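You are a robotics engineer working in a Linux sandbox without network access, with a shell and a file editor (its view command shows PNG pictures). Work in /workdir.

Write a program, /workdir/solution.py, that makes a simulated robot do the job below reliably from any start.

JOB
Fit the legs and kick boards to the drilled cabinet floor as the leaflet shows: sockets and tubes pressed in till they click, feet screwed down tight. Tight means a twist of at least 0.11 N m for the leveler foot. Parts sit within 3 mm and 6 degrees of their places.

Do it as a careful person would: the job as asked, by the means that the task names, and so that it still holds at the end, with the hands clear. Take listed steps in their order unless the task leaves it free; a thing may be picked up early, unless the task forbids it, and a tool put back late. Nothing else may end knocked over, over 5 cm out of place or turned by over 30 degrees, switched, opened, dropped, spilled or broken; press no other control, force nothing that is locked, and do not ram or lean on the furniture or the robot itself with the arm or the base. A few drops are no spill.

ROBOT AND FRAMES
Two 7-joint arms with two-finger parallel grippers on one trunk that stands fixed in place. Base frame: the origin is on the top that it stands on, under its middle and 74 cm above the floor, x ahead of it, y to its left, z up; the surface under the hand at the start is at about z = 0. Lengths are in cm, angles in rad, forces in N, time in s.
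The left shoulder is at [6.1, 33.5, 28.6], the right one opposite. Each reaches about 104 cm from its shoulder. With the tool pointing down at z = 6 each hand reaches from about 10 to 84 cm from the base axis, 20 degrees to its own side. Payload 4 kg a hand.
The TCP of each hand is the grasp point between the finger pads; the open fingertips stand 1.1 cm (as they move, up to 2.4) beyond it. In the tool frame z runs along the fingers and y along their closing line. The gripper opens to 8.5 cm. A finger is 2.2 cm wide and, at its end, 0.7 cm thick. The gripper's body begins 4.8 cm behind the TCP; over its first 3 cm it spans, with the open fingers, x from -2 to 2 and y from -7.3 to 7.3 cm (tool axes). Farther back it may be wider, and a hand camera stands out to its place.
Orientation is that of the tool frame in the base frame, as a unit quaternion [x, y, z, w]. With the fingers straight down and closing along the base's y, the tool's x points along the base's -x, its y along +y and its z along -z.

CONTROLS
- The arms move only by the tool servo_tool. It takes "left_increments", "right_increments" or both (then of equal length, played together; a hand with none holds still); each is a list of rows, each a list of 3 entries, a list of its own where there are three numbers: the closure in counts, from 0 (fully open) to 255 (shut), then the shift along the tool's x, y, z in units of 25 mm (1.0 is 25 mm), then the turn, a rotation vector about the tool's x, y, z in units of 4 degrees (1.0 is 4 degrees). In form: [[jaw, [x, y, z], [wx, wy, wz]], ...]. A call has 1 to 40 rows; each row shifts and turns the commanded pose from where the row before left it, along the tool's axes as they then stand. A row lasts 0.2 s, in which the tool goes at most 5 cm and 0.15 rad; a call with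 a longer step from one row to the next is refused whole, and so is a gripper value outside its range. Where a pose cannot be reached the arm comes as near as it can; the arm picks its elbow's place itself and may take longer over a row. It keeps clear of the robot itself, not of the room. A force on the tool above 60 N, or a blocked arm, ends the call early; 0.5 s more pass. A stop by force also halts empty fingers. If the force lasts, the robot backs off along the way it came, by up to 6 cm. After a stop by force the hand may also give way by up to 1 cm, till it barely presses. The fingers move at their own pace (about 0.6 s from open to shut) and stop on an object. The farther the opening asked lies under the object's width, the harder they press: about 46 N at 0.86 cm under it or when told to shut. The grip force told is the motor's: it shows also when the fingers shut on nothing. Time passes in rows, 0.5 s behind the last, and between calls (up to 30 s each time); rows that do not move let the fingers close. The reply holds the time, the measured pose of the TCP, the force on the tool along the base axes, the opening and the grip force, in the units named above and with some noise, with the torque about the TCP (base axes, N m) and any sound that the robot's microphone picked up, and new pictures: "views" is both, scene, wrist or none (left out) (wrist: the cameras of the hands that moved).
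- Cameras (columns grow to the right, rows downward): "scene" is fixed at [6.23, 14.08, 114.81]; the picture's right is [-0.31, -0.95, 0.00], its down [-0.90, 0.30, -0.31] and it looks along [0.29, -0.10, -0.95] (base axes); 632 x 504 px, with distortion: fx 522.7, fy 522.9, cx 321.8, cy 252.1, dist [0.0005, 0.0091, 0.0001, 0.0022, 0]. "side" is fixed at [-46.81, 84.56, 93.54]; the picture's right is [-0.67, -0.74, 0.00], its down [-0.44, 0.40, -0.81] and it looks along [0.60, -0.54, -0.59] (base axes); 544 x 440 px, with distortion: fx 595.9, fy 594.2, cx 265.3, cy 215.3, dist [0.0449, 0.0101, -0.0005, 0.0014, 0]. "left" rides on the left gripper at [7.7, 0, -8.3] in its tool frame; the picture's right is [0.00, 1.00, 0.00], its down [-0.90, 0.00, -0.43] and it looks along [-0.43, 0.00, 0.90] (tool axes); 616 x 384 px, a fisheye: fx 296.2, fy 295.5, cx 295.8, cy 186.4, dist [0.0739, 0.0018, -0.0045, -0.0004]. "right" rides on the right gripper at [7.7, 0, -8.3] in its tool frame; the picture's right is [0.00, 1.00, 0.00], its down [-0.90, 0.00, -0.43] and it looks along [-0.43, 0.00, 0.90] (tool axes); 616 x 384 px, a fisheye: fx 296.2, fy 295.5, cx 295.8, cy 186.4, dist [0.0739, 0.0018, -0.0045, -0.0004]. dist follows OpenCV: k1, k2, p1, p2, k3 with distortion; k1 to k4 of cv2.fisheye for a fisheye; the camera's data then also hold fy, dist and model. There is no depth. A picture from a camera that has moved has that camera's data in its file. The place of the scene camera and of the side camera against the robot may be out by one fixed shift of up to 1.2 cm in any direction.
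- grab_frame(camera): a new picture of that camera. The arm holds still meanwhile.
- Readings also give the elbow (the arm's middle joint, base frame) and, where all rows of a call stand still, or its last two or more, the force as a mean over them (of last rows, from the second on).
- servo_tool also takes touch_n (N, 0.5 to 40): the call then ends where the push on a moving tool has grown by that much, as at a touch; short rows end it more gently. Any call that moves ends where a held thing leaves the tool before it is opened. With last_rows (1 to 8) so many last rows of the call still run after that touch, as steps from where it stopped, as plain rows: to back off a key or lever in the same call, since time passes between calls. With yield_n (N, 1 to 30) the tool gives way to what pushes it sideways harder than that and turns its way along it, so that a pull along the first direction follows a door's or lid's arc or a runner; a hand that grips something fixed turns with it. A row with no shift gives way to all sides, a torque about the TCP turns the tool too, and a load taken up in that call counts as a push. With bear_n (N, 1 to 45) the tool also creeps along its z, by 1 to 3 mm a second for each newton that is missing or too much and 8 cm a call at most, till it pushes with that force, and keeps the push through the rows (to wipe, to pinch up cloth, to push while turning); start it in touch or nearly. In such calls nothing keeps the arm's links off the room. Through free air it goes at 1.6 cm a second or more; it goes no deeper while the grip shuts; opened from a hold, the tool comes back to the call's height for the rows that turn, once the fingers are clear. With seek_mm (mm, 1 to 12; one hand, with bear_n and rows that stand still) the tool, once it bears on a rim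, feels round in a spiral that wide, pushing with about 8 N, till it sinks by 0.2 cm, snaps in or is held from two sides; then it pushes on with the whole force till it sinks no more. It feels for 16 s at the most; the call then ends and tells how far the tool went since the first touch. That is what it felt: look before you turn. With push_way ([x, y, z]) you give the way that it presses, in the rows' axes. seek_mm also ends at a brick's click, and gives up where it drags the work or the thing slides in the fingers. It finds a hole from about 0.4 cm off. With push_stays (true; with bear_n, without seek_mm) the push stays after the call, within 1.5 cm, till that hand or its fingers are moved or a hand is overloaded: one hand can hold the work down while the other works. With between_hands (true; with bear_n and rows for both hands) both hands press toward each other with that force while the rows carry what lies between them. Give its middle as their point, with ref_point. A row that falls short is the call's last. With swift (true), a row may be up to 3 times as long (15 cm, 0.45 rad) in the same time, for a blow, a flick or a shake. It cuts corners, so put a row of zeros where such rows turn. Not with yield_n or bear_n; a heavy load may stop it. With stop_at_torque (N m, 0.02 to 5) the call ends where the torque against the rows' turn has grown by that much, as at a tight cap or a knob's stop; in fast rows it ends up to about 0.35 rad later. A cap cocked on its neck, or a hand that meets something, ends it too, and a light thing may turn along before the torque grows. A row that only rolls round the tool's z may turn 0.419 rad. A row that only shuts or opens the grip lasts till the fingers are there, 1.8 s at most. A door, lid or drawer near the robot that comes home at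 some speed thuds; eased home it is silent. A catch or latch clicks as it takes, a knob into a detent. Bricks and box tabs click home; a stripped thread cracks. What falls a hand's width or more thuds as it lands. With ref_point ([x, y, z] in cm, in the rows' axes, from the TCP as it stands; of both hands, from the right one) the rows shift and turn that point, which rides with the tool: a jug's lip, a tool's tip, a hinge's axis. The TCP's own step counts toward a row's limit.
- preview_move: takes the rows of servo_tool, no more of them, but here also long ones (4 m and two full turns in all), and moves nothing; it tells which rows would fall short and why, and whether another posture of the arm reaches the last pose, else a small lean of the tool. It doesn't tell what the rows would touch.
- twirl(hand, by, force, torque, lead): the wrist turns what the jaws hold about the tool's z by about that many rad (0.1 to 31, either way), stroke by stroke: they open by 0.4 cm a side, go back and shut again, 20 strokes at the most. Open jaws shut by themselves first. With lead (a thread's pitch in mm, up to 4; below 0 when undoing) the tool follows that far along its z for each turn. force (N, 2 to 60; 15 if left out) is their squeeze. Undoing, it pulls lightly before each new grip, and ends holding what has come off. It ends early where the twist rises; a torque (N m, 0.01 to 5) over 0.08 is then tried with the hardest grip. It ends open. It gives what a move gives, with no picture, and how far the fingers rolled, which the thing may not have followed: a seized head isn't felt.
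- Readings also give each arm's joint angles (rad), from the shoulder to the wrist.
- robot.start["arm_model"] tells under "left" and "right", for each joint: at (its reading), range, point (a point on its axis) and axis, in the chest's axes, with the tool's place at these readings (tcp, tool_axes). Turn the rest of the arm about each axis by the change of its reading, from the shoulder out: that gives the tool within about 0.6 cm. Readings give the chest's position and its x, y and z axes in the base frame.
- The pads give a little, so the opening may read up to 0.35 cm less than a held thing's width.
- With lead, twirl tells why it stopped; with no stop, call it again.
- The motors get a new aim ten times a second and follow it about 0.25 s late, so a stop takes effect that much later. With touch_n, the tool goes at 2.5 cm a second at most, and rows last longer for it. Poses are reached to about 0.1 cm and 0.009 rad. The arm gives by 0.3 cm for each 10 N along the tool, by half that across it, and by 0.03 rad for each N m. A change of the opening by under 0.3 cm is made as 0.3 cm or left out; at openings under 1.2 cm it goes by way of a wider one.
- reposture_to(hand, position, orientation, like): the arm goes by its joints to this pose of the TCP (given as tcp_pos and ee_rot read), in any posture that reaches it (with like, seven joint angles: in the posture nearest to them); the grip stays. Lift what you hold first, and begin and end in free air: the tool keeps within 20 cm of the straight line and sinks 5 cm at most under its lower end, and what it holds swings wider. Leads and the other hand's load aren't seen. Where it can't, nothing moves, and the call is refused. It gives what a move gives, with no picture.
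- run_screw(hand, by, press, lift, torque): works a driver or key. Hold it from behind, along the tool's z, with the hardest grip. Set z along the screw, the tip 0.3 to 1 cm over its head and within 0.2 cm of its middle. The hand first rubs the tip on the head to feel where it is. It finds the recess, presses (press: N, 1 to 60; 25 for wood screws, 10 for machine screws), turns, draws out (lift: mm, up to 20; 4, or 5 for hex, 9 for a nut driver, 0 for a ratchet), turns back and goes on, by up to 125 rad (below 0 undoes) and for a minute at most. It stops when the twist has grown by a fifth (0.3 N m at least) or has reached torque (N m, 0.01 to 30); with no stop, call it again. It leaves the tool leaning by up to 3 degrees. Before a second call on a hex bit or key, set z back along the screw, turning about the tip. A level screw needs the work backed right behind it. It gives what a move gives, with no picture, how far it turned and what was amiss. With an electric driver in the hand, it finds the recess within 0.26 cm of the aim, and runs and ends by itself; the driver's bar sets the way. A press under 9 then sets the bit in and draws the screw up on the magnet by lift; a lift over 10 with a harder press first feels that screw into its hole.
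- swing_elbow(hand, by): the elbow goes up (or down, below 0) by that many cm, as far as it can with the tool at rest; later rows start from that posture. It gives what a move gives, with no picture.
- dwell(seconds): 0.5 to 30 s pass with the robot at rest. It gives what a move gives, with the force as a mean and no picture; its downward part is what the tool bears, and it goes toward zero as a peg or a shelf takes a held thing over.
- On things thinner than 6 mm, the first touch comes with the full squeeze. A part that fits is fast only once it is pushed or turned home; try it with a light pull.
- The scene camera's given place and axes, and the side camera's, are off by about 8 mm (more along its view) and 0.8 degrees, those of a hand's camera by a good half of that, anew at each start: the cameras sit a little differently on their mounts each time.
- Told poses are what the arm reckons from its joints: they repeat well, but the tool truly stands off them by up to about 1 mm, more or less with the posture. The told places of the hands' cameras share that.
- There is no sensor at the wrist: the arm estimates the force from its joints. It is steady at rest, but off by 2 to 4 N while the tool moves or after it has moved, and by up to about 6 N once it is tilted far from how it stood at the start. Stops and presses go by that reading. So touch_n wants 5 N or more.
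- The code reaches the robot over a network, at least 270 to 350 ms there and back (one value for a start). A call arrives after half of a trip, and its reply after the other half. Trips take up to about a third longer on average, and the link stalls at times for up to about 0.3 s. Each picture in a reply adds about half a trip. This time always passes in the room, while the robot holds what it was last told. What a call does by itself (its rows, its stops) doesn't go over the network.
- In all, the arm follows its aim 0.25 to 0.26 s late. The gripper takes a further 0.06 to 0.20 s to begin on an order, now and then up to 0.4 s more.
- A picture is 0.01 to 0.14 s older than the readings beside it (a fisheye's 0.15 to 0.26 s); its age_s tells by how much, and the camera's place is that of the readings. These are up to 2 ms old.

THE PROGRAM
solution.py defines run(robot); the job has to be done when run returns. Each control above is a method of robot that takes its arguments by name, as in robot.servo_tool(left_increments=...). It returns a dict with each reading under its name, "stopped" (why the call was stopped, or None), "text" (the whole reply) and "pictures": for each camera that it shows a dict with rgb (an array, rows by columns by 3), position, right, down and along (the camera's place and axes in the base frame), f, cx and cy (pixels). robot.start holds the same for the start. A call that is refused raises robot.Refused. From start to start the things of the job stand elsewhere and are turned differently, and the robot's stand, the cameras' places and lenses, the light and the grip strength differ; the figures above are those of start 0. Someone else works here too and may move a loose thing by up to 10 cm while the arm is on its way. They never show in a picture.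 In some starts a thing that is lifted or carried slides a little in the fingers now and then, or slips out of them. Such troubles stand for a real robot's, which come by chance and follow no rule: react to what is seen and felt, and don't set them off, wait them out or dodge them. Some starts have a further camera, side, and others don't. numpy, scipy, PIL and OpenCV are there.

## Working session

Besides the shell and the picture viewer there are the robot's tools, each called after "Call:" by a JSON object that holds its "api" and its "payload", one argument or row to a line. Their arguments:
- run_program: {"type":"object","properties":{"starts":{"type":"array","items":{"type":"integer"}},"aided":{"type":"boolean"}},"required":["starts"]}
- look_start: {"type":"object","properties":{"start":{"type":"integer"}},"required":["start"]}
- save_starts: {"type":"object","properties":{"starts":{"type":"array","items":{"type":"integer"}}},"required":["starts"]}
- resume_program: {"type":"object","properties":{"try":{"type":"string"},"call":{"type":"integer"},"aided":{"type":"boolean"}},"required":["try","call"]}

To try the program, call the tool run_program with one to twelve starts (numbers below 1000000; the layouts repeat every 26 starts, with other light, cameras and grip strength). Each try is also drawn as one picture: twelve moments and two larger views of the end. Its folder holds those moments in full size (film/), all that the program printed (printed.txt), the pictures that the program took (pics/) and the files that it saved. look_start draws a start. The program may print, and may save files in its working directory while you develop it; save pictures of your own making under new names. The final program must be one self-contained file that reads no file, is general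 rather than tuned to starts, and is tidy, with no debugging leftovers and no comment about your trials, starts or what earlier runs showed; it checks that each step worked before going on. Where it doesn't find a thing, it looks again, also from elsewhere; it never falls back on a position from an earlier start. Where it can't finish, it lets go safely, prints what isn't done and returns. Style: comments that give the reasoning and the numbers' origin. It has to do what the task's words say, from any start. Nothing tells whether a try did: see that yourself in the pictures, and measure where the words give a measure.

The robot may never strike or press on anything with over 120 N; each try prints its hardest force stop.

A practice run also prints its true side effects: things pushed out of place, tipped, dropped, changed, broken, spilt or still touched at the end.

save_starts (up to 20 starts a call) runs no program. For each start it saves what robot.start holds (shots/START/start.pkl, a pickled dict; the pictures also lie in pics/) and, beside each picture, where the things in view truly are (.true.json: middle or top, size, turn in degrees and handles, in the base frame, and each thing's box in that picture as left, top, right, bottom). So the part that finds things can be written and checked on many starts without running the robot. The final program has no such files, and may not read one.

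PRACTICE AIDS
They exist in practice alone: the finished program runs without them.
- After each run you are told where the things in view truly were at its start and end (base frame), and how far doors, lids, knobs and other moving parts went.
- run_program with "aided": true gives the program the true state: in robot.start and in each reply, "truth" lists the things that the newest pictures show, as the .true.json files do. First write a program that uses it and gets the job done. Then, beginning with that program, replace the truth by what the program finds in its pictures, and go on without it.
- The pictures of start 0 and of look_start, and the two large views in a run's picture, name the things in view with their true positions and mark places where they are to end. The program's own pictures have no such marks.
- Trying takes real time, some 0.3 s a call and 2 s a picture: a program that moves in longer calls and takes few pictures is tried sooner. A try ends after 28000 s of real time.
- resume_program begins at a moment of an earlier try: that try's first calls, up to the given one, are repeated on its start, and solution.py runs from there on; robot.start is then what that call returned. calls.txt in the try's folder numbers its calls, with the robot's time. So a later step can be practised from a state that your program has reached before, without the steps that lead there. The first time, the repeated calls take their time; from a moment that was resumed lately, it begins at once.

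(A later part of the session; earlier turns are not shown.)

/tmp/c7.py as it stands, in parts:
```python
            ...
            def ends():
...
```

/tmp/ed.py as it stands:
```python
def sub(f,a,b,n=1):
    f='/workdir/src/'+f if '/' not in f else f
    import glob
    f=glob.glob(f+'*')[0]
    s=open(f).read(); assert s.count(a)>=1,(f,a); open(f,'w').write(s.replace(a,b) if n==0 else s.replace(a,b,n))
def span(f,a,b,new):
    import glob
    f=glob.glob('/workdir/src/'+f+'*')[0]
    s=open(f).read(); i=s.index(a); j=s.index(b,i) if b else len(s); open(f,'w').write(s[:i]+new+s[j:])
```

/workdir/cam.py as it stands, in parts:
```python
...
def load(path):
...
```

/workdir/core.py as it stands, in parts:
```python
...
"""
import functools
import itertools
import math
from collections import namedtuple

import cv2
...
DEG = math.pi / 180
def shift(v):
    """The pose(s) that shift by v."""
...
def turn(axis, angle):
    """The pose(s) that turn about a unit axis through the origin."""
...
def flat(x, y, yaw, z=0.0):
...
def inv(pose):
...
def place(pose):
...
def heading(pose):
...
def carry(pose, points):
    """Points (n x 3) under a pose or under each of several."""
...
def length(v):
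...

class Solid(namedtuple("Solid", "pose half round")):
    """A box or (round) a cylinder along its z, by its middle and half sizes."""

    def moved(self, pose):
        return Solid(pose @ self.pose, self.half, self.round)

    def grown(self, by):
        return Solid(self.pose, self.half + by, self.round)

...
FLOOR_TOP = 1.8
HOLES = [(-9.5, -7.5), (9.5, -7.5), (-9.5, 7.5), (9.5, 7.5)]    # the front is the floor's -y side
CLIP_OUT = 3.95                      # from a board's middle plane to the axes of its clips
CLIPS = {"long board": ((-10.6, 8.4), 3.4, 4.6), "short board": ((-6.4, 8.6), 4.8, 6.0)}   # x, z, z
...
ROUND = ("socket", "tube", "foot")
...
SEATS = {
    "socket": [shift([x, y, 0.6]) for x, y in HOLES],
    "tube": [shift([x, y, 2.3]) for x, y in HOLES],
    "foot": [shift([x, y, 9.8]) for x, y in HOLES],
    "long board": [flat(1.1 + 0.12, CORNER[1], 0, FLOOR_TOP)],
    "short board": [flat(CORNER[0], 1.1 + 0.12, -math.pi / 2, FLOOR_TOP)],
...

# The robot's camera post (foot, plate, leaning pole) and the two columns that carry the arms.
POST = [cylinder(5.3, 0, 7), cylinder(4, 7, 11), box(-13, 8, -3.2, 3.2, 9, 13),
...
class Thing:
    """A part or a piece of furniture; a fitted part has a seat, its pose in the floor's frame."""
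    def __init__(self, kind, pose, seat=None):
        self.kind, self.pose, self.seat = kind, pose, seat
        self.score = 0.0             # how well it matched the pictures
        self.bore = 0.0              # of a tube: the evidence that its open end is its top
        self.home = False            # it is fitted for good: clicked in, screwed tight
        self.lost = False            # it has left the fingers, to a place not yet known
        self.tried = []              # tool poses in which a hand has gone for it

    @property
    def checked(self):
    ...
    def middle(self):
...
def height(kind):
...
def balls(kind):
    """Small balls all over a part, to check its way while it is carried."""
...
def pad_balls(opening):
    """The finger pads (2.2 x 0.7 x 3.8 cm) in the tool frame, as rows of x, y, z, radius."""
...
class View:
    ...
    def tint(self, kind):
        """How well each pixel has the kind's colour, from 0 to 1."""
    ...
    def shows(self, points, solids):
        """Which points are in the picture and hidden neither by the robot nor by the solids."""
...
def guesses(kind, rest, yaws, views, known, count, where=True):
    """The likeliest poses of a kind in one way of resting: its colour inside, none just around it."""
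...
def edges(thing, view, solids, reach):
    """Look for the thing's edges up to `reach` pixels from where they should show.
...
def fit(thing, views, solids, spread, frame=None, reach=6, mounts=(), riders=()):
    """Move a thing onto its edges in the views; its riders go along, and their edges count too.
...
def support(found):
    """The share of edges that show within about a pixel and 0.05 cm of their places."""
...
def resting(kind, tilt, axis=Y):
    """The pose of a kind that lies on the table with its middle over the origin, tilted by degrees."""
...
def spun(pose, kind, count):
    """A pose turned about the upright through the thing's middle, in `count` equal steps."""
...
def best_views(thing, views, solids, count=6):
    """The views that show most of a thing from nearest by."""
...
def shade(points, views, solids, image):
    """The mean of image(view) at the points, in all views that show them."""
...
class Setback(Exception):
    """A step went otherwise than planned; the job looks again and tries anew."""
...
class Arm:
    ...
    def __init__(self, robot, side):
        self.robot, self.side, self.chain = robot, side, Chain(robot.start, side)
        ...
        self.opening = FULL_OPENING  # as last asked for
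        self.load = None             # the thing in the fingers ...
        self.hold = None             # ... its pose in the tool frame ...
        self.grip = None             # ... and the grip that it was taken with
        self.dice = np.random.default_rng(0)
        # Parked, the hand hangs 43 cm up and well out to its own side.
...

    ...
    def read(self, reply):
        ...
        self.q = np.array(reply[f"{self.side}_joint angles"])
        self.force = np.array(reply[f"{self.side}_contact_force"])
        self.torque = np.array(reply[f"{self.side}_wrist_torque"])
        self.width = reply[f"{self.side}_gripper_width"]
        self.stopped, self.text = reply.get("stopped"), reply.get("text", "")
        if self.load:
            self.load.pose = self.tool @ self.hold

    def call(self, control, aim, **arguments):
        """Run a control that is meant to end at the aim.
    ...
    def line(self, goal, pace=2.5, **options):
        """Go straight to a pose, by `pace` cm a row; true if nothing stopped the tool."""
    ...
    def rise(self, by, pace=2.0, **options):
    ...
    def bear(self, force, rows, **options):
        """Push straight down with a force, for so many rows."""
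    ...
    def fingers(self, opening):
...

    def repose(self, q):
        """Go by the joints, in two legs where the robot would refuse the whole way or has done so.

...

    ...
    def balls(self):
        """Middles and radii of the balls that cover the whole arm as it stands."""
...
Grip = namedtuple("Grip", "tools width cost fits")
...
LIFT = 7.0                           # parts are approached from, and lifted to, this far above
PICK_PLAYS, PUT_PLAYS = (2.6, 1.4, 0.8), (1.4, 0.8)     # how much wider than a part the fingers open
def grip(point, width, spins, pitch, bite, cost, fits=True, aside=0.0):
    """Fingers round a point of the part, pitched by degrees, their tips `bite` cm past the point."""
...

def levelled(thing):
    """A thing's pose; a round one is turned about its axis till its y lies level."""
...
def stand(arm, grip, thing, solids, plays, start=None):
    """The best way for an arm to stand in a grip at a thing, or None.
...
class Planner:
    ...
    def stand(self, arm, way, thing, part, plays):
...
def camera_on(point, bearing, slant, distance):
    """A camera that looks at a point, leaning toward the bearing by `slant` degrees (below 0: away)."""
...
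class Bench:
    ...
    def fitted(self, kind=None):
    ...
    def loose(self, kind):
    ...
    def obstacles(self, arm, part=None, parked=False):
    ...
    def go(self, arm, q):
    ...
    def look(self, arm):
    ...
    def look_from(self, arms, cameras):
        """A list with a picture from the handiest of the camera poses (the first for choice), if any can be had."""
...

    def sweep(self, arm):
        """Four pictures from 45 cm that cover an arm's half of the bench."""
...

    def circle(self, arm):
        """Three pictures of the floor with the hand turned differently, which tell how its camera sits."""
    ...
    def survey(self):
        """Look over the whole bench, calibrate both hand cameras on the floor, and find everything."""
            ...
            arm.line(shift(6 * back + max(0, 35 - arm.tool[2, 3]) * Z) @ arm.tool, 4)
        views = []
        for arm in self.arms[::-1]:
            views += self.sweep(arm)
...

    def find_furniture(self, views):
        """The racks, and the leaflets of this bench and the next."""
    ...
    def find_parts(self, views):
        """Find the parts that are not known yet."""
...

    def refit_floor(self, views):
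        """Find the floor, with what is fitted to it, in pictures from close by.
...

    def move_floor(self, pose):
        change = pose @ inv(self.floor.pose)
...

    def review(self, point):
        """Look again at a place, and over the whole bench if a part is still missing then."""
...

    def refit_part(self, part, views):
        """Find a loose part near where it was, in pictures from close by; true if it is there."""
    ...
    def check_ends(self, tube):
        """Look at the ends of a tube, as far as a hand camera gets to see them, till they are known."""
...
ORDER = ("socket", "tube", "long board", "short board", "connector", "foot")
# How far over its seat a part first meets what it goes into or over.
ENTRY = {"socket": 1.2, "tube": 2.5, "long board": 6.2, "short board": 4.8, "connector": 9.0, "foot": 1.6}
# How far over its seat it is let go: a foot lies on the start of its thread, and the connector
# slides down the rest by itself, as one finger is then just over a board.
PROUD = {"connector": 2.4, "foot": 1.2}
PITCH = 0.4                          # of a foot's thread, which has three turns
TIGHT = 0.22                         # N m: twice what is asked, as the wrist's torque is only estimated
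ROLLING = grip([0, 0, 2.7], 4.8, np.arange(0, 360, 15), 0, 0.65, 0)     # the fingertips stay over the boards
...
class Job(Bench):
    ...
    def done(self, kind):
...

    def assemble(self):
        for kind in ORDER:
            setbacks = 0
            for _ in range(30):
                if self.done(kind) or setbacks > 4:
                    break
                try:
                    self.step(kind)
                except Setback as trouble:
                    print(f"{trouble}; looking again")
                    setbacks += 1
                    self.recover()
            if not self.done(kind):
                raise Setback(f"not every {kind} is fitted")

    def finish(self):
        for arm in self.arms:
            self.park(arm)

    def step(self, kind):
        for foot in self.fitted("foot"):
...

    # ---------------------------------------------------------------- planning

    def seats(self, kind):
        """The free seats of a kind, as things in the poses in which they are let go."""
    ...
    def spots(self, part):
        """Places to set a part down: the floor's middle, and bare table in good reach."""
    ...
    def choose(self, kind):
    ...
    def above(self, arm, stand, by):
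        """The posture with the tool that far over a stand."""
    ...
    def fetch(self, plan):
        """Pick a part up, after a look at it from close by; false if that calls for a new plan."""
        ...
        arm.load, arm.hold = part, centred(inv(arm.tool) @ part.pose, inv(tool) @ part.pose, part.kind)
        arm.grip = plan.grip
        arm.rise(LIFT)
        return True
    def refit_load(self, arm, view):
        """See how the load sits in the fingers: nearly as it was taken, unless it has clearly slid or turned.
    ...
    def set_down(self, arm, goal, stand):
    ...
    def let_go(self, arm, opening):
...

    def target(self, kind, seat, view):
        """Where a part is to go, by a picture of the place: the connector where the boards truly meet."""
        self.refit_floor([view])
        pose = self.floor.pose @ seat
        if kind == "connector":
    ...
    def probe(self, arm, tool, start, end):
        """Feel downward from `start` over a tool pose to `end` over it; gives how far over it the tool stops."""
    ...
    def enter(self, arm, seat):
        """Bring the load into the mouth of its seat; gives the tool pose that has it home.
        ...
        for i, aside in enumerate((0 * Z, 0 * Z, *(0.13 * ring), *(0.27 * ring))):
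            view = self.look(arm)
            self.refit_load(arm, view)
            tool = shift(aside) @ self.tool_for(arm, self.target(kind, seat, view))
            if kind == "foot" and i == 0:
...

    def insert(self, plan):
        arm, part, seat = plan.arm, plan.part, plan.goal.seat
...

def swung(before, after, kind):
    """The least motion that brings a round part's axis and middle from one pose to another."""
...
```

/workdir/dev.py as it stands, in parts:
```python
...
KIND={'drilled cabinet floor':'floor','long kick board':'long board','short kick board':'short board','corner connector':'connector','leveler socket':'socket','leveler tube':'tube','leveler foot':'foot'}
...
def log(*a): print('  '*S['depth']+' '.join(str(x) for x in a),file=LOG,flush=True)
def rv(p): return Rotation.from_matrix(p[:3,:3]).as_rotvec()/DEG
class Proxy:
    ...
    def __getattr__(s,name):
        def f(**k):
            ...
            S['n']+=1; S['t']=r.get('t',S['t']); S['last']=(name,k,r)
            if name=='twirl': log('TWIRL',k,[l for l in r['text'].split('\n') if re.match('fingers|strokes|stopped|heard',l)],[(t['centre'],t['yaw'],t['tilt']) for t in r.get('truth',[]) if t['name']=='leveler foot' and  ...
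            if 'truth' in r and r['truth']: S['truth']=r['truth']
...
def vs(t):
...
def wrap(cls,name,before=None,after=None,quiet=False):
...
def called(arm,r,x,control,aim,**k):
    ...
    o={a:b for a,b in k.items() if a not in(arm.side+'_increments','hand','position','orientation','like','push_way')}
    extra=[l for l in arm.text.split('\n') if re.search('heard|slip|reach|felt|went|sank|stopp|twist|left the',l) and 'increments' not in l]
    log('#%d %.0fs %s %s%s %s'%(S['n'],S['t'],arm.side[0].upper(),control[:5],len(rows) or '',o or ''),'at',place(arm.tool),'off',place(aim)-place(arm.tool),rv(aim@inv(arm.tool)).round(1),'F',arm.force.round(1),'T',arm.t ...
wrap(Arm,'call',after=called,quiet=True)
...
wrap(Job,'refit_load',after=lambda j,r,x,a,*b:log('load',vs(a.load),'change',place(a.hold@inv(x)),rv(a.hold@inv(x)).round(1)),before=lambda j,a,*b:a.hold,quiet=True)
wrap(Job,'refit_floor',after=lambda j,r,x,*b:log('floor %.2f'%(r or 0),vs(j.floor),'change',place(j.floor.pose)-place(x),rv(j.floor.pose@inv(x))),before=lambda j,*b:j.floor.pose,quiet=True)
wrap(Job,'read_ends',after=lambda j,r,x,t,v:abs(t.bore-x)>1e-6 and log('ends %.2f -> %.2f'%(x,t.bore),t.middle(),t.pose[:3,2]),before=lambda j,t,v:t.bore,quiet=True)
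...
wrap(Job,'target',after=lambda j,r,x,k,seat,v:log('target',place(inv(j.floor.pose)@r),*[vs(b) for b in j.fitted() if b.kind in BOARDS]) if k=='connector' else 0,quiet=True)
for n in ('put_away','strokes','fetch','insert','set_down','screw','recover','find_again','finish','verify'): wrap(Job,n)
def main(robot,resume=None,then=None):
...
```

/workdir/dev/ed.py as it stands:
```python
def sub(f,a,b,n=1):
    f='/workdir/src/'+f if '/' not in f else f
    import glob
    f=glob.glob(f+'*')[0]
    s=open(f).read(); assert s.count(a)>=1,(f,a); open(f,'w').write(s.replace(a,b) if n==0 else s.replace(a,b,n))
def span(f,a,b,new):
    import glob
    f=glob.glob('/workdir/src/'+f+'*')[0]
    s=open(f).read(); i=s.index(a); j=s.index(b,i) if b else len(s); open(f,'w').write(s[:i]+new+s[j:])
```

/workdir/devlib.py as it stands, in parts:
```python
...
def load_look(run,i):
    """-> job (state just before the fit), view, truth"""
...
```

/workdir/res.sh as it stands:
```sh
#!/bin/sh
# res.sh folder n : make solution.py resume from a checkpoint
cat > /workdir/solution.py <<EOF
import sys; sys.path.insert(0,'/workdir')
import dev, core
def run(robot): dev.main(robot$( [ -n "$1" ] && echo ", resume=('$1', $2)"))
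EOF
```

```bash
cd /workdir && python3 - <<'E'
import sys; sys.path.insert(0,'/tmp')
from ed import *
sub('p4','''        self.hold = None             # ... its pose in the tool frame ...
        self.grip = None             # ... and the grip that it was taken with
''','''        self.hold = None             # ... and its pose in the tool frame
        self.clicks = 0              # how many clicks have been heard in its moves
''')
sub('p4','''        self.stopped, self.text = reply.get("stopped"), reply.get("text", "")
''','''        self.stopped, self.rolled = reply.get("stopped"), reply.get("fingers rolled", 0.0)
        self.clicks += any(line.startswith("heard") and "snap" in line for line in reply.get("text", "").splitlines())
''')
sub('p4','''        self.force = np.array(reply[f"{self.side}_contact_force"])
        self.torque = np.array(reply[f"{self.side}_wrist_torque"])
''','')
sub('p4','''    def repose(self, q):''','''    def twirl(self, by, torque):
        """Screw what is between the fingers down; true if the twist has risen to the torque."""
        self.call("twirl", self.tool, hand=self.side, by=by, torque=torque, lead=10 * PITCH)
        self.aim, self.opening = self.tool, self.width
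        return "twist" in (self.stopped or "")

    def repose(self, q):''')
sub('p1','''CLIP_OUT =''','''PITCH = 0.4                          # of a foot's thread, which has three turns
CLIP_OUT =''')
sub('p1','''        self.tried = []              # tool poses in which a hand has gone for it
''','''        self.tried = []              # tool poses in which a hand has gone for it
        self.offered = 0             # how often it has been brought to a seat since it was picked up
''')
span('p6','    def sweep(','    def circle(','''    def sweep(self, arm, astray=0):
        """Four pictures from 45 cm that cover an arm's half of the bench; `astray` cm off the usual places."""
        side, views = 1 if arm.side == "left" else -1, []
        for x, y, bearing in ((27, 54, 150), (38, 42, 10), (42, 12, -30), (16, 12, -110)):
            eye = [x, side * y, 45] + astray * arm.dice.uniform([-1, -1, -1], [1, 1, 0])
            views += self.look_from([arm], [camera_on(eye, side * (bearing + more) * DEG, slant, 0)
                                            for slant in (0, 10) for more in (0, -20, 20)])
        return views

    def look_over(self, point):
        """Two pictures of a place on the table from 38 cm, with the hand turned differently."""
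        views = []
        for bearing in (0, 120):
            views += self.look_from(self.arms, [camera_on(point * [1, 1, 0], (bearing + more) * DEG, slant, 38)
                                                for slant in (0, -15, 15) for more in (0, 30, -30, 180, 210, 150)])
        return views

''')
span('p6','        views = []\n        for arm in self.arms[::-1]:','    def find_furniture','''        views, unset = [], []
        for astray, arm in itertools.product((0, 8), self.arms[::-1]):
            views += self.sweep(arm, astray)
            unset.append(arm)
            while unset and self.find_floor(views):
                views += self.circle(unset.pop())
            if arm is self.arms[0] and self.find_floor(views):
                break
        else:
            raise Setback("the cabinet floor is not to be seen")
        self.find_furniture(views)
        self.blocks = []
        self.find_parts(views)

    def find_floor(self, views):
        """Find the cabinet floor wherever it lies, if it shows; its front is the side with the blue label."""
        mounts, found = {arm: arm.mount for arm in self.arms}, []
        for pose in guesses("floor", np.eye(4), np.arange(0, 180, 5) * DEG, views, [], 2):
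            floor = Thing("floor", pose)
            for reach in (14, 5):
                score = fit(floor, views, [], [2, 2, 0, 0, 0, 0.1], reach=reach, mounts=self.arms)
            found.append((score, floor, [arm.mount for arm in self.arms]))
            for arm in self.arms:
                arm.mount = mounts[arm]
        score, floor, mounts = max(found, key=lambda find: find[0], default=(0, None, None))
        if score < (0.3 if self.fitted() else 0.4):
            return False
        for arm, mount in zip(self.arms, mounts):
            arm.mount = mount
        self.floor = self.floor or Thing("floor", floor.pose)

        def likeness(pose):
            self.move_floor(pose)
            label = carry(pose, [(x, y, FLOOR_TOP) for x in range(-2, 6) for y in (-8, -7, -6, -5)])
            return (shade(label, views, [], lambda view: view.tint("label"))
                    + support([edges(part, view, self.cover(part), 3) for part in self.fitted() for view in views]))

        self.move_floor(max(spun(floor.pose, "floor", 2), key=likeness))
        return True

''')
span('p6','    def review(','    def refit_part','''    def shown(self, thing, views):
        """Those of the views that would show most of a thing where it is thought to be."""
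        points, cover = carry(thing.pose, balls(thing.kind)), self.cover(thing, *self.fitted())
        return [view for view in best_views(thing, views, cover)
                if view.shows(points, cover).mean() > 0.7 and length(place(view.pose) - thing.middle()) < 60]

    def review(self, point):
        """Look again at a place, and over the whole bench if something is still missing then."""
        views = self.look_over(point)
        for wider in (False, True):
            if wider:
                views += self.sweep(self.arms[1], 8) + self.sweep(self.arms[0], 8)
            if self.shown(self.floor, views) or self.floor.lost:
                self.floor.lost = not self.follow_floor(views) and not self.find_floor(views)
            for part in [part for part in self.parts if part.seat is None]:
                seen = self.shown(part, views)
                if len(seen) > 1 and all(arm.load is not part for arm in self.arms) and not self.refit_part(part, seen):
                    self.parts.remove(part)
            self.find_parts(views)
            if not self.floor.lost and len(self.parts) == sum(map(len, SEATS.values())):
                return
        if self.floor.lost:
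            raise Setback("the cabinet floor is not to be seen")

    def over_seat(self, part, views):
        """How far a fitted part stands over its seat; None if it is not there."""
        seat, cover, found = self.floor.pose @ part.seat, self.cover(part), []
        play = 0.04 if part.kind in ROUND else 0.1
        for up in np.arange(0, PROUD.get(part.kind, 0.6) + 0.1, 0.6):
            part.pose = shift(up * Z) @ seat
            found.append((fit(part, views, cover, [play, play, 0.3, 0.01, 0.01, 0.02]), part.pose))
        part.score, part.pose = max(found, key=lambda find: find[0])
        return part.pose[2, 3] - seat[2, 3] if part.score > 0.25 else None

''')
span('p6','    def refit_floor(','    def move_floor','''    def follow_floor(self, views):
        """Find the floor, with what is fitted to it, near where it was; true if it is there.

        The fit is free to take up the arm's own error, so that it holds for this hand as it stands.
        """
        floor, riders = self.floor, self.fitted()
        known = flat(*place(floor.pose)[:2], heading(floor.pose))
        for reach, spread in ((8, 0.3), (20, 1.5), (45, 3.0)):
            self.move_floor(known)
            floor.score = fit(floor, views, self.cover(floor, *riders),
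                              [spread, spread, 0.1, 0.003, 0.003, spread / 25], reach=reach, riders=riders)
            if floor.score > 0.45:
                return True
        self.move_floor(known)
        return False

    def check_floor(self, arm):
        """Take a picture from where a hand stands, by which the floor is found anew."""
        view = self.look(arm)
        if not self.follow_floor([view]):
            self.focus, self.floor.lost = self.floor, True
            raise Setback("the cabinet floor is not where it was")
        return view

''')
sub('p1','''        self.lost = False            # it has left the fingers, to a place not yet known''','''        self.lost = False            # it has gone to a place not yet known''')
sub('p1','''# The robot's camera post''','''# How far over its seat a part first meets what it goes into or over.
ENTRY = {"socket": 1.2, "tube": 2.5, "long board": 6.2, "short board": 4.8, "connector": 9.0, "foot": 1.6}
# How far over its seat it is let go: a foot lies on the start of its thread, and the connector
# slides down the rest by itself, as one finger is then just over a board.
PROUD = {"connector": 2.4, "foot": 1.2}

# The robot's camera post''')
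sub('p5','''def levelled(''','''def held(arm):
    """The grip that an arm has on its load."""
    spins = np.arange(0, 360 if arm.load.kind in ROUND else 1, 15) * DEG
    return Grip(turn(Z, spins) @ inv(arm.hold), arm.width, 0, True)


def levelled(''')

span('p7','ORDER = ','    # ---------------------------------------------------------------- planning','''# The leaflet's fifth step has both the short board and the connector. The board goes first: its clips
# then have only the tubes to find, and the connector slides down over the two boards' ends.
ORDER = ("socket", "tube", "long board", "short board", "connector", "foot")
TOUCH = 6                            # the force reading is off by up to 4 N while the tool moves
# A twist of 0.1 N m leaves a foot 12 degrees short of the end of its thread and 0.22 brings it there;
# much more only turns the loose floor on the table.
SNUG, TIGHT = 0.1, 0.25


class Job(Bench):
    """The leaflet's steps."""

    def run(self):
        try:
            self.survey()
            self.assemble()
            self.inspect()
        except Setback as trouble:
            print(f"Giving up: {trouble}.")
        self.finish()

    def missing(self, kind):
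        return len(SEATS[kind]) - sum(part.home for part in self.fitted(kind))

    def assemble(self):
        """Fit one kind after another; after a setback look again, and give up after seven with no gain."""
        for kind in ORDER:
            while self.missing(kind):
                missing, troubled = self.missing(kind), False
                for tries in itertools.count(0):
                    pass

    def step(self, kind):
        """Do the next thing toward fitting a kind."""
        for arm in self.arms:
            if arm.load:
                return self.carry_on(arm)
        for part in self.fitted():
            if not part.home:
                return self.screw(part) if part.kind == "foot" else self.press(part)
        for tube in self.loose("tube") if kind == "tube" else ():
            self.check_ends(tube)
        plan = self.choose(kind)
        if self.fetch(plan):
            if plan.goal.seat is None:
                self.set_down(plan.arm, plan.goal, plan.put)
            else:
                self.insert(plan.arm, plan.goal.seat, plan.put)

    def inspect(self):
        """Look at the finished work, and tell of what does not show in its place."""
        views = self.look_over(place(self.floor.pose))
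        if not self.follow_floor(views):
            raise Setback("the finished work is not to be seen")
        for part in self.fitted():
            over = 0 if part.kind in ("socket", "tube") else self.over_seat(part, views)
            if over is None or over > 0.3:
                print(f"A {part.kind} does not show in its place.")

    def finish(self):
        """Put down what is still held, take the hands clear, and tell what is not done."""
        for arm in self.arms:
            for action in (self.back_off, self.put_away, self.park):
                try:
                    action(arm)
                except Setback as trouble:
                    print(f"In clearing up: {trouble}.")
        left = [f"{self.missing(kind)} x {kind}" for kind in ORDER if self.missing(kind)]
        print(f"Not fitted: {', '.join(left)}." if left else "All parts are fitted.")

''')
span('p7','    def assemble(','    def step(','''    def assemble(self):
        """Fit one kind after another, looking again after each setback, till a part takes too many steps."""
        troubled = False
        for kind in ORDER:
            steps = collections.Counter()            # by the number of parts still missing
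            while self.missing(kind):
                steps[self.missing(kind)] += 1
                if steps[self.missing(kind)] > 12:
                    raise Setback(f"a {kind} cannot be fitted")
                try:
                    if troubled:
                        self.recover()
                    troubled = False
                    self.step(kind)
                except Setback as trouble:
                    print(f"Setback: {trouble}.")
                    troubled = True

''')
sub('p0','import functools','import collections\nimport functools'); sub('p0','from collections import namedtuple\n','')
for f in ('p1','p3','p5'): sub(f,'namedtuple(','collections.namedtuple(',0)
sub('p7','''        arm.grip = plan.grip
''','''        part.offered = 0
''')
sub('p7','''    def target(self, kind, seat, view):
        """Where a part is to go, by a picture of the place: the connector where the boards truly meet."""
        self.refit_floor([view])
''','''    def target(self, kind, seat, view):
        """Where a part is to go, by a picture of the place: the connector where the boards truly meet."""
''')
sub('p7','''            view = self.look(arm)
            self.refit_load(arm, view)
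            tool = shift(aside)''','''            view = self.check_floor(arm)
            self.refit_load(arm, view)
            tool = shift(aside)''')
span('p7','    def insert(','def swung(','''    def insert(self, arm, seat, stand):
        """Bring the load to its seat, and home as far as that goes with the grip that it is held in."""
        part = self.focus = arm.load
        proud, clicks = PROUD.get(part.kind, 0), arm.clicks
        part.offered += 1
        self.go(arm, self.above(arm, stand, ENTRY[part.kind] - proud + 2))
        tool = self.enter(arm, seat)
        if not arm.stopped:
            arm.line(shift((proud - 0.4 * (part.kind != "connector")) * Z) @ tool, 0.4, touch_n=TOUCH + 2)
        if part.kind in ("socket", "tube"):
            self.click_in(arm, clicks)
            part.home = True
        elif arm.tool[2, 3] - tool[2, 3] > proud + 0.3:
            arm.bear(12, 8)
        part.seat, part.pose = seat, shift(proud * (part.kind == "foot") * Z) @ self.floor.pose @ seat
        self.let_go(arm, stand.opening)
        view = self.check_floor(arm)
        if not part.home:
            part.home = self.confirm(part, view) < 0.15 and part.kind != "foot"

    def click_in(self, arm, clicks):
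        """Push the load down harder and harder till one more click is heard; it takes up to 45 N."""
        for force in (35, 45):
            if arm.clicks == clicks:
                arm.bear(force, 5)
        if arm.clicks == clicks:     # the reading may flatter: the arm gives 1.7 cm at about 55 N
            start = arm.aim
            arm.rise(-1.7, 0.15)
            arm.line(start)
        if arm.clicks == clicks:
            raise Setback(f"a {arm.load.kind} does not click")

    def confirm(self, part, view):
        """How far a part that has been put in its place stands over its seat."""
        over = self.over_seat(part, [view])
        if over is None:
            part.lost = True
            raise Setback(f"a {part.kind} has not stayed in its place")
        return over

    def reach_for(self, part, ways, plays):
        """Bring the handier hand over a fitted part, for one of the grips; gives the arm and its tool pose there."""
        self.focus = part
        stands = [(stand(arm, way, part, self.obstacles(arm, part, parked=True), plays), arm)
                  for way in ways for arm in self.arms]
        if not any(found for found, _ in stands):
            raise Setback(f"no hand gets at a {part.kind}")
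        found, arm = min((pair for pair in stands if pair[0]), key=lambda pair: pair[0].cost)
        arm.fingers(found.opening)
        self.go(arm, self.above(arm, found, 5))
        before = part.middle()
        self.confirm(part, self.check_floor(arm))
        return arm, shift(part.middle() - before) @ found.tool

    def press(self, part):
        """Push a board or the connector down with shut fingertips, which also feel how high it stands."""
        ways = [grip([0, 0, 10], 0, np.arange(0, 360, 30), pitch, 0, 0) for pitch in (0, -25, 25)]
        arm, tool = self.reach_for(part, ways, (0,))
        self.probe(arm, tool, 1.0, -4.0)
        arm.bear(20, 8)
        tips = pad_balls(arm.width)
        over = (carry(arm.tool, tips[:, :3])[:, 2] - tips[:, 3]).min() - FLOOR_TOP - height(part.kind)
        arm.rise(LIFT)
        if over > 0.25:
            raise Setback(f"a {part.kind} does not go down")
        part.home, part.pose = True, self.floor.pose @ part.seat

    def screw(self, foot):
        """Screw down a foot that lies on its tube, with the tool on its axis and the fingertips over the boards."""
        arm, tool = self.reach_for(foot, [grip([0, 0, 2.7], 4.8, np.arange(0, 360, 15), 0, 0.65, 0)], PUT_PLAYS)
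        if self.probe(arm, tool, 2.5, 0) > 0.3:
            raise Setback("the hand met something on its way to a foot")
        # Run down gently, since the end of the thread comes at speed, and only then pull tight. A call
        # lasts a minute at most; the thread's three turns are 19 rad.
        left, torque, tight = 23.0, SNUG, False
        while left > 0.5 and not tight:
            risen = arm.twirl(left, torque)
            left -= max(abs(arm.rolled), 0.5)
            tight, torque = risen and torque == TIGHT, TIGHT if risen else SNUG
        arm.rise(LIFT)
        foot.pose = self.floor.pose @ foot.seat
        if self.confirm(foot, self.check_floor(arm)) > 0.25 or not tight:
            raise Setback("a foot is not screwed down")
        foot.home = True

    # ---------------------------------------------------------------- after a setback

    def back_off(self, arm):
        if arm.tool[2, 3] < 30:
            arm.rise(LIFT)

    def recover(self):
        """Get the hands clear, then see how things stand."""
        for arm in self.arms:
            self.back_off(arm)
        self.parts = [part for part in self.parts if not part.lost]
        self.review(self.focus.middle())

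    def carry_on(self, arm):
        """Bring a part that is still in the fingers to a seat once more, or else put it away."""
        part, way, planner = arm.load, held(arm), self.planner()
        found = [(planner.stand(arm, way, goal, part, PUT_PLAYS), goal.seat) for goal in self.seats(part.kind)]
        found = [pair for pair in found if pair[0]]
        if not found or not part.checked or part.offered > 1:
            return self.put_away(arm)
        put, seat = min(found, key=lambda pair: pair[0].cost)
        self.insert(arm, seat, put)

    def put_away(self, arm):
        """Set the load, if any, down anywhere that the hand can as it holds it."""
        if not arm.load:
            return
        part, way, planner = arm.load, held(arm), self.planner()
        for spot in self.spots(part)[1:]:
            for tilt in (90, 0, 180) if part.kind == "tube" else (0,):
                for pose in spun(shift(spot) @ resting(part.kind, tilt), part.kind, 8):
                    goal = Thing(part.kind, pose)
                    put = planner.stand(arm, way, goal, part, PUT_PLAYS)
                    if put:
                        return self.set_down(arm, goal, put)
        raise Setback(f"there is no place to set a {part.kind} down")


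''')
s=open('/workdir/dev.py').read()
s=s.replace("arm.text.split('\\n')","S['last'][2]['text'].split('\\n')").replace("arm.force.round(1),'T',arm.torque","np.array(S['last'][2][arm.side+'_contact_force']).round(1)")
s=s.replace("wrap(Job,'refit_floor',after=lambda j,r,x,*b:log('floor %.2f'%(r or 0),","wrap(Job,'follow_floor',after=lambda j,r,x,*b:log('floor',r,")
s=s.replace("for n in ('put_away','strokes',","wrap(Job,'over_seat',after=lambda j,r,x,p,*a:log('over',r if r is None else '%.2f'%r,vs(p)),quiet=True)\nfor n in ('put_away','press','inspect','carry_on',")
s=s.replace("off',place(aim)-place(arm.tool),rv(aim@inv(arm.tool)).round(1),","off',place(aim)-place(arm.tool),")
s=s.replace("arm.stopped or '',","(arm.stopped or '').replace('the force on the tool changed by as much as was asked','TOUCH')[:90],")
s=s.replace("log('TWIRL',k,","log('TWIRL',r.get('fingers rolled'),k['torque'],")
open('/workdir/dev.py','w').write(s)
E
./build.sh; grep -n "refit_floor\|arm.text\|\.grip\b" core.py; ./res.sh; python3 - <<'E'
import sys; sys.path.insert(0,'/workdir')
from devlib import *
import pickle
print(pickle.load(open('/workdir/shots/0/start.pkl','rb'))['text'][-300:])
for run,ids in (('013_start7',(17,)),('012_start13',(42,)),('012_start2',(41,)),('012_start9',(36,)),('014_start0',range(14,60)),('014_start9',range(14,60))):
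    for i in ids:
        try: job,v,T=load_look(run,i)
        except Exception: break
        for p in job.fitted():
            if p.kind in ('socket','tube'): continue
            ok=job.follow_floor([v]); print(run,i,ok,'%.2f'%job.floor.score,p.kind,job.over_seat(p,[v]),'%.2f'%p.score,[t['centre'][2] for t in T if KIND.get(t['name'])==p.kind and length(p.middle()-t['centre'])<4])
E
```

```text
1173:        put = stand(plan.arm, plan.grip, plan.goal, solids, PUT_PLAYS, plan.pick.q) or plan.put
1174:        pick = stand(plan.arm, plan.grip, plan.part, solids, PICK_PLAYS, put.q) or plan.pick
1632:        if abs(arm.width - plan.grip.width + 0.1) > 0.4:
0.0, 0.0]
right_wrist_torque: [0.0, 0.0, 0.0]
right_gripper_width: 8.51
right_grasp_force: 0.1
right_joint angles: [2.089, -0.545, 1.278, 1.752, 0.518, 1.564, 2.279]
right_elbow: [17.4, -51.0, 64.9]
chest position: [-0.02, -0.01, 28.59]
chest axes: [[1.0, 0.0, 0.0], [0.0, 1.0, 0.0], [0.0, 0.0, 1.0]]
013_start7 17 True 0.63 long board 0.046884835497396526 0.72 [6.3]
013_start7 17 True 0.65 short board -0.10022518458137619 0.55 [6.3]
013_start7 17 True 0.65 connector -0.05138364037372467 0.66 [6.3]
012_start13 42 True 0.74 long board -0.09991983613322097 0.61 [6.3]
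012_start2 41 True 0.71 long board 0.07341678765813597 0.57 [6.3]
012_start9 36 True 0.75 long board 0.36731562164093723 0.58 [6.3]
014_start0 24 True 0.83 foot 1.110655318965721 0.57 [12.7]
014_start0 25 True 0.82 foot 1.2090862553227346 0.64 [12.7]
014_start0 26 True 0.78 foot 0.14850675510622935 0.65 [11.7]
014_start0 27 True 0.79 foot 0.12291803507531185 0.67 [11.7]
014_start0 28 True 0.84 foot -0.013714172612695918 0.74 [11.6]
014_start0 29 True 0.85 foot 0.01009699235802941 0.72 [11.6]
014_start0 30 True 0.83 foot 0.0033425185487363507 0.60 [11.6]
014_start0 31 True 0.82 foot 0.0117379056371405 0.54 [11.6]
014_start0 32 True 0.48 foot -0.020216615789871994 0.55 [11.6]
014_start0 33 False 0.13 foot None 0.17 [11.5]
014_start9 20 True 0.85 foot 1.2181107165924825 0.72 [12.7]
014_start9 21 True 0.86 foot 1.2028892089648746 0.74 [12.7]
014_start9 22 True 0.77 foot 0.2578810702587546 0.63 [11.8]
014_start9 23 True 0.79 foot 0.22966152754360536 0.63 [11.8]
014_start9 24 True 0.79 foot 0.06609013075173031 0.65 [11.6]
014_start9 25 True 0.47 foot -0.013640264068245145 0.62 [11.5]
014_start9 26 True 0.51 foot -0.004144056318100553 0.65 [11.6]
014_start9 27 True 0.51 foot -0.013299485406356837 0.59 [11.6]
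014_start9 28 True 0.52 foot -0.016856267242047807 0.60 [11.6]
014_start9 29 True 0.51 foot -0.01781804460179437 0.79 [11.5]
```

```bash
cd /workdir && cat solution.py && cat res.sh lg.sh build.sh && wc -l src/*
```

```text
import sys; sys.path.insert(0,'/workdir')
import dev, core
def run(robot): dev.main(robot)
#!/bin/sh
# res.sh folder n : make solution.py resume from a checkpoint
cat > /workdir/solution.py <<EOF
import sys; sys.path.insert(0,'/workdir')
import dev, core
def run(robot): dev.main(robot$( [ -n "$1" ] && echo ", resume=('$1', $2)"))
EOF
#!/bin/sh
# lg.sh run from-pattern [n]: compact log
sed -n "/$2/,\$p" runs/$1/log.txt | sed -e 's/the force on the tool changed by as much as was asked.*/TOUCH/' -e 's/  */ /g' -e 's/\[ /[/g' -e 's/ \]/]/g' | head -${3:-100} | cut -c1-${4:-230}
#!/bin/sh
cd /workdir; cat src/p*.py > core.py; python3 -c "import core"
   15 src/p0_head.py
  254 src/p1_shapes.py
  118 src/p2_arm.py
  394 src/p3_vision.py
  258 src/p4_motion.py
  160 src/p5_plan.py
  281 src/p6_bench.py
  380 src/p7_job.py
 1860 total
```

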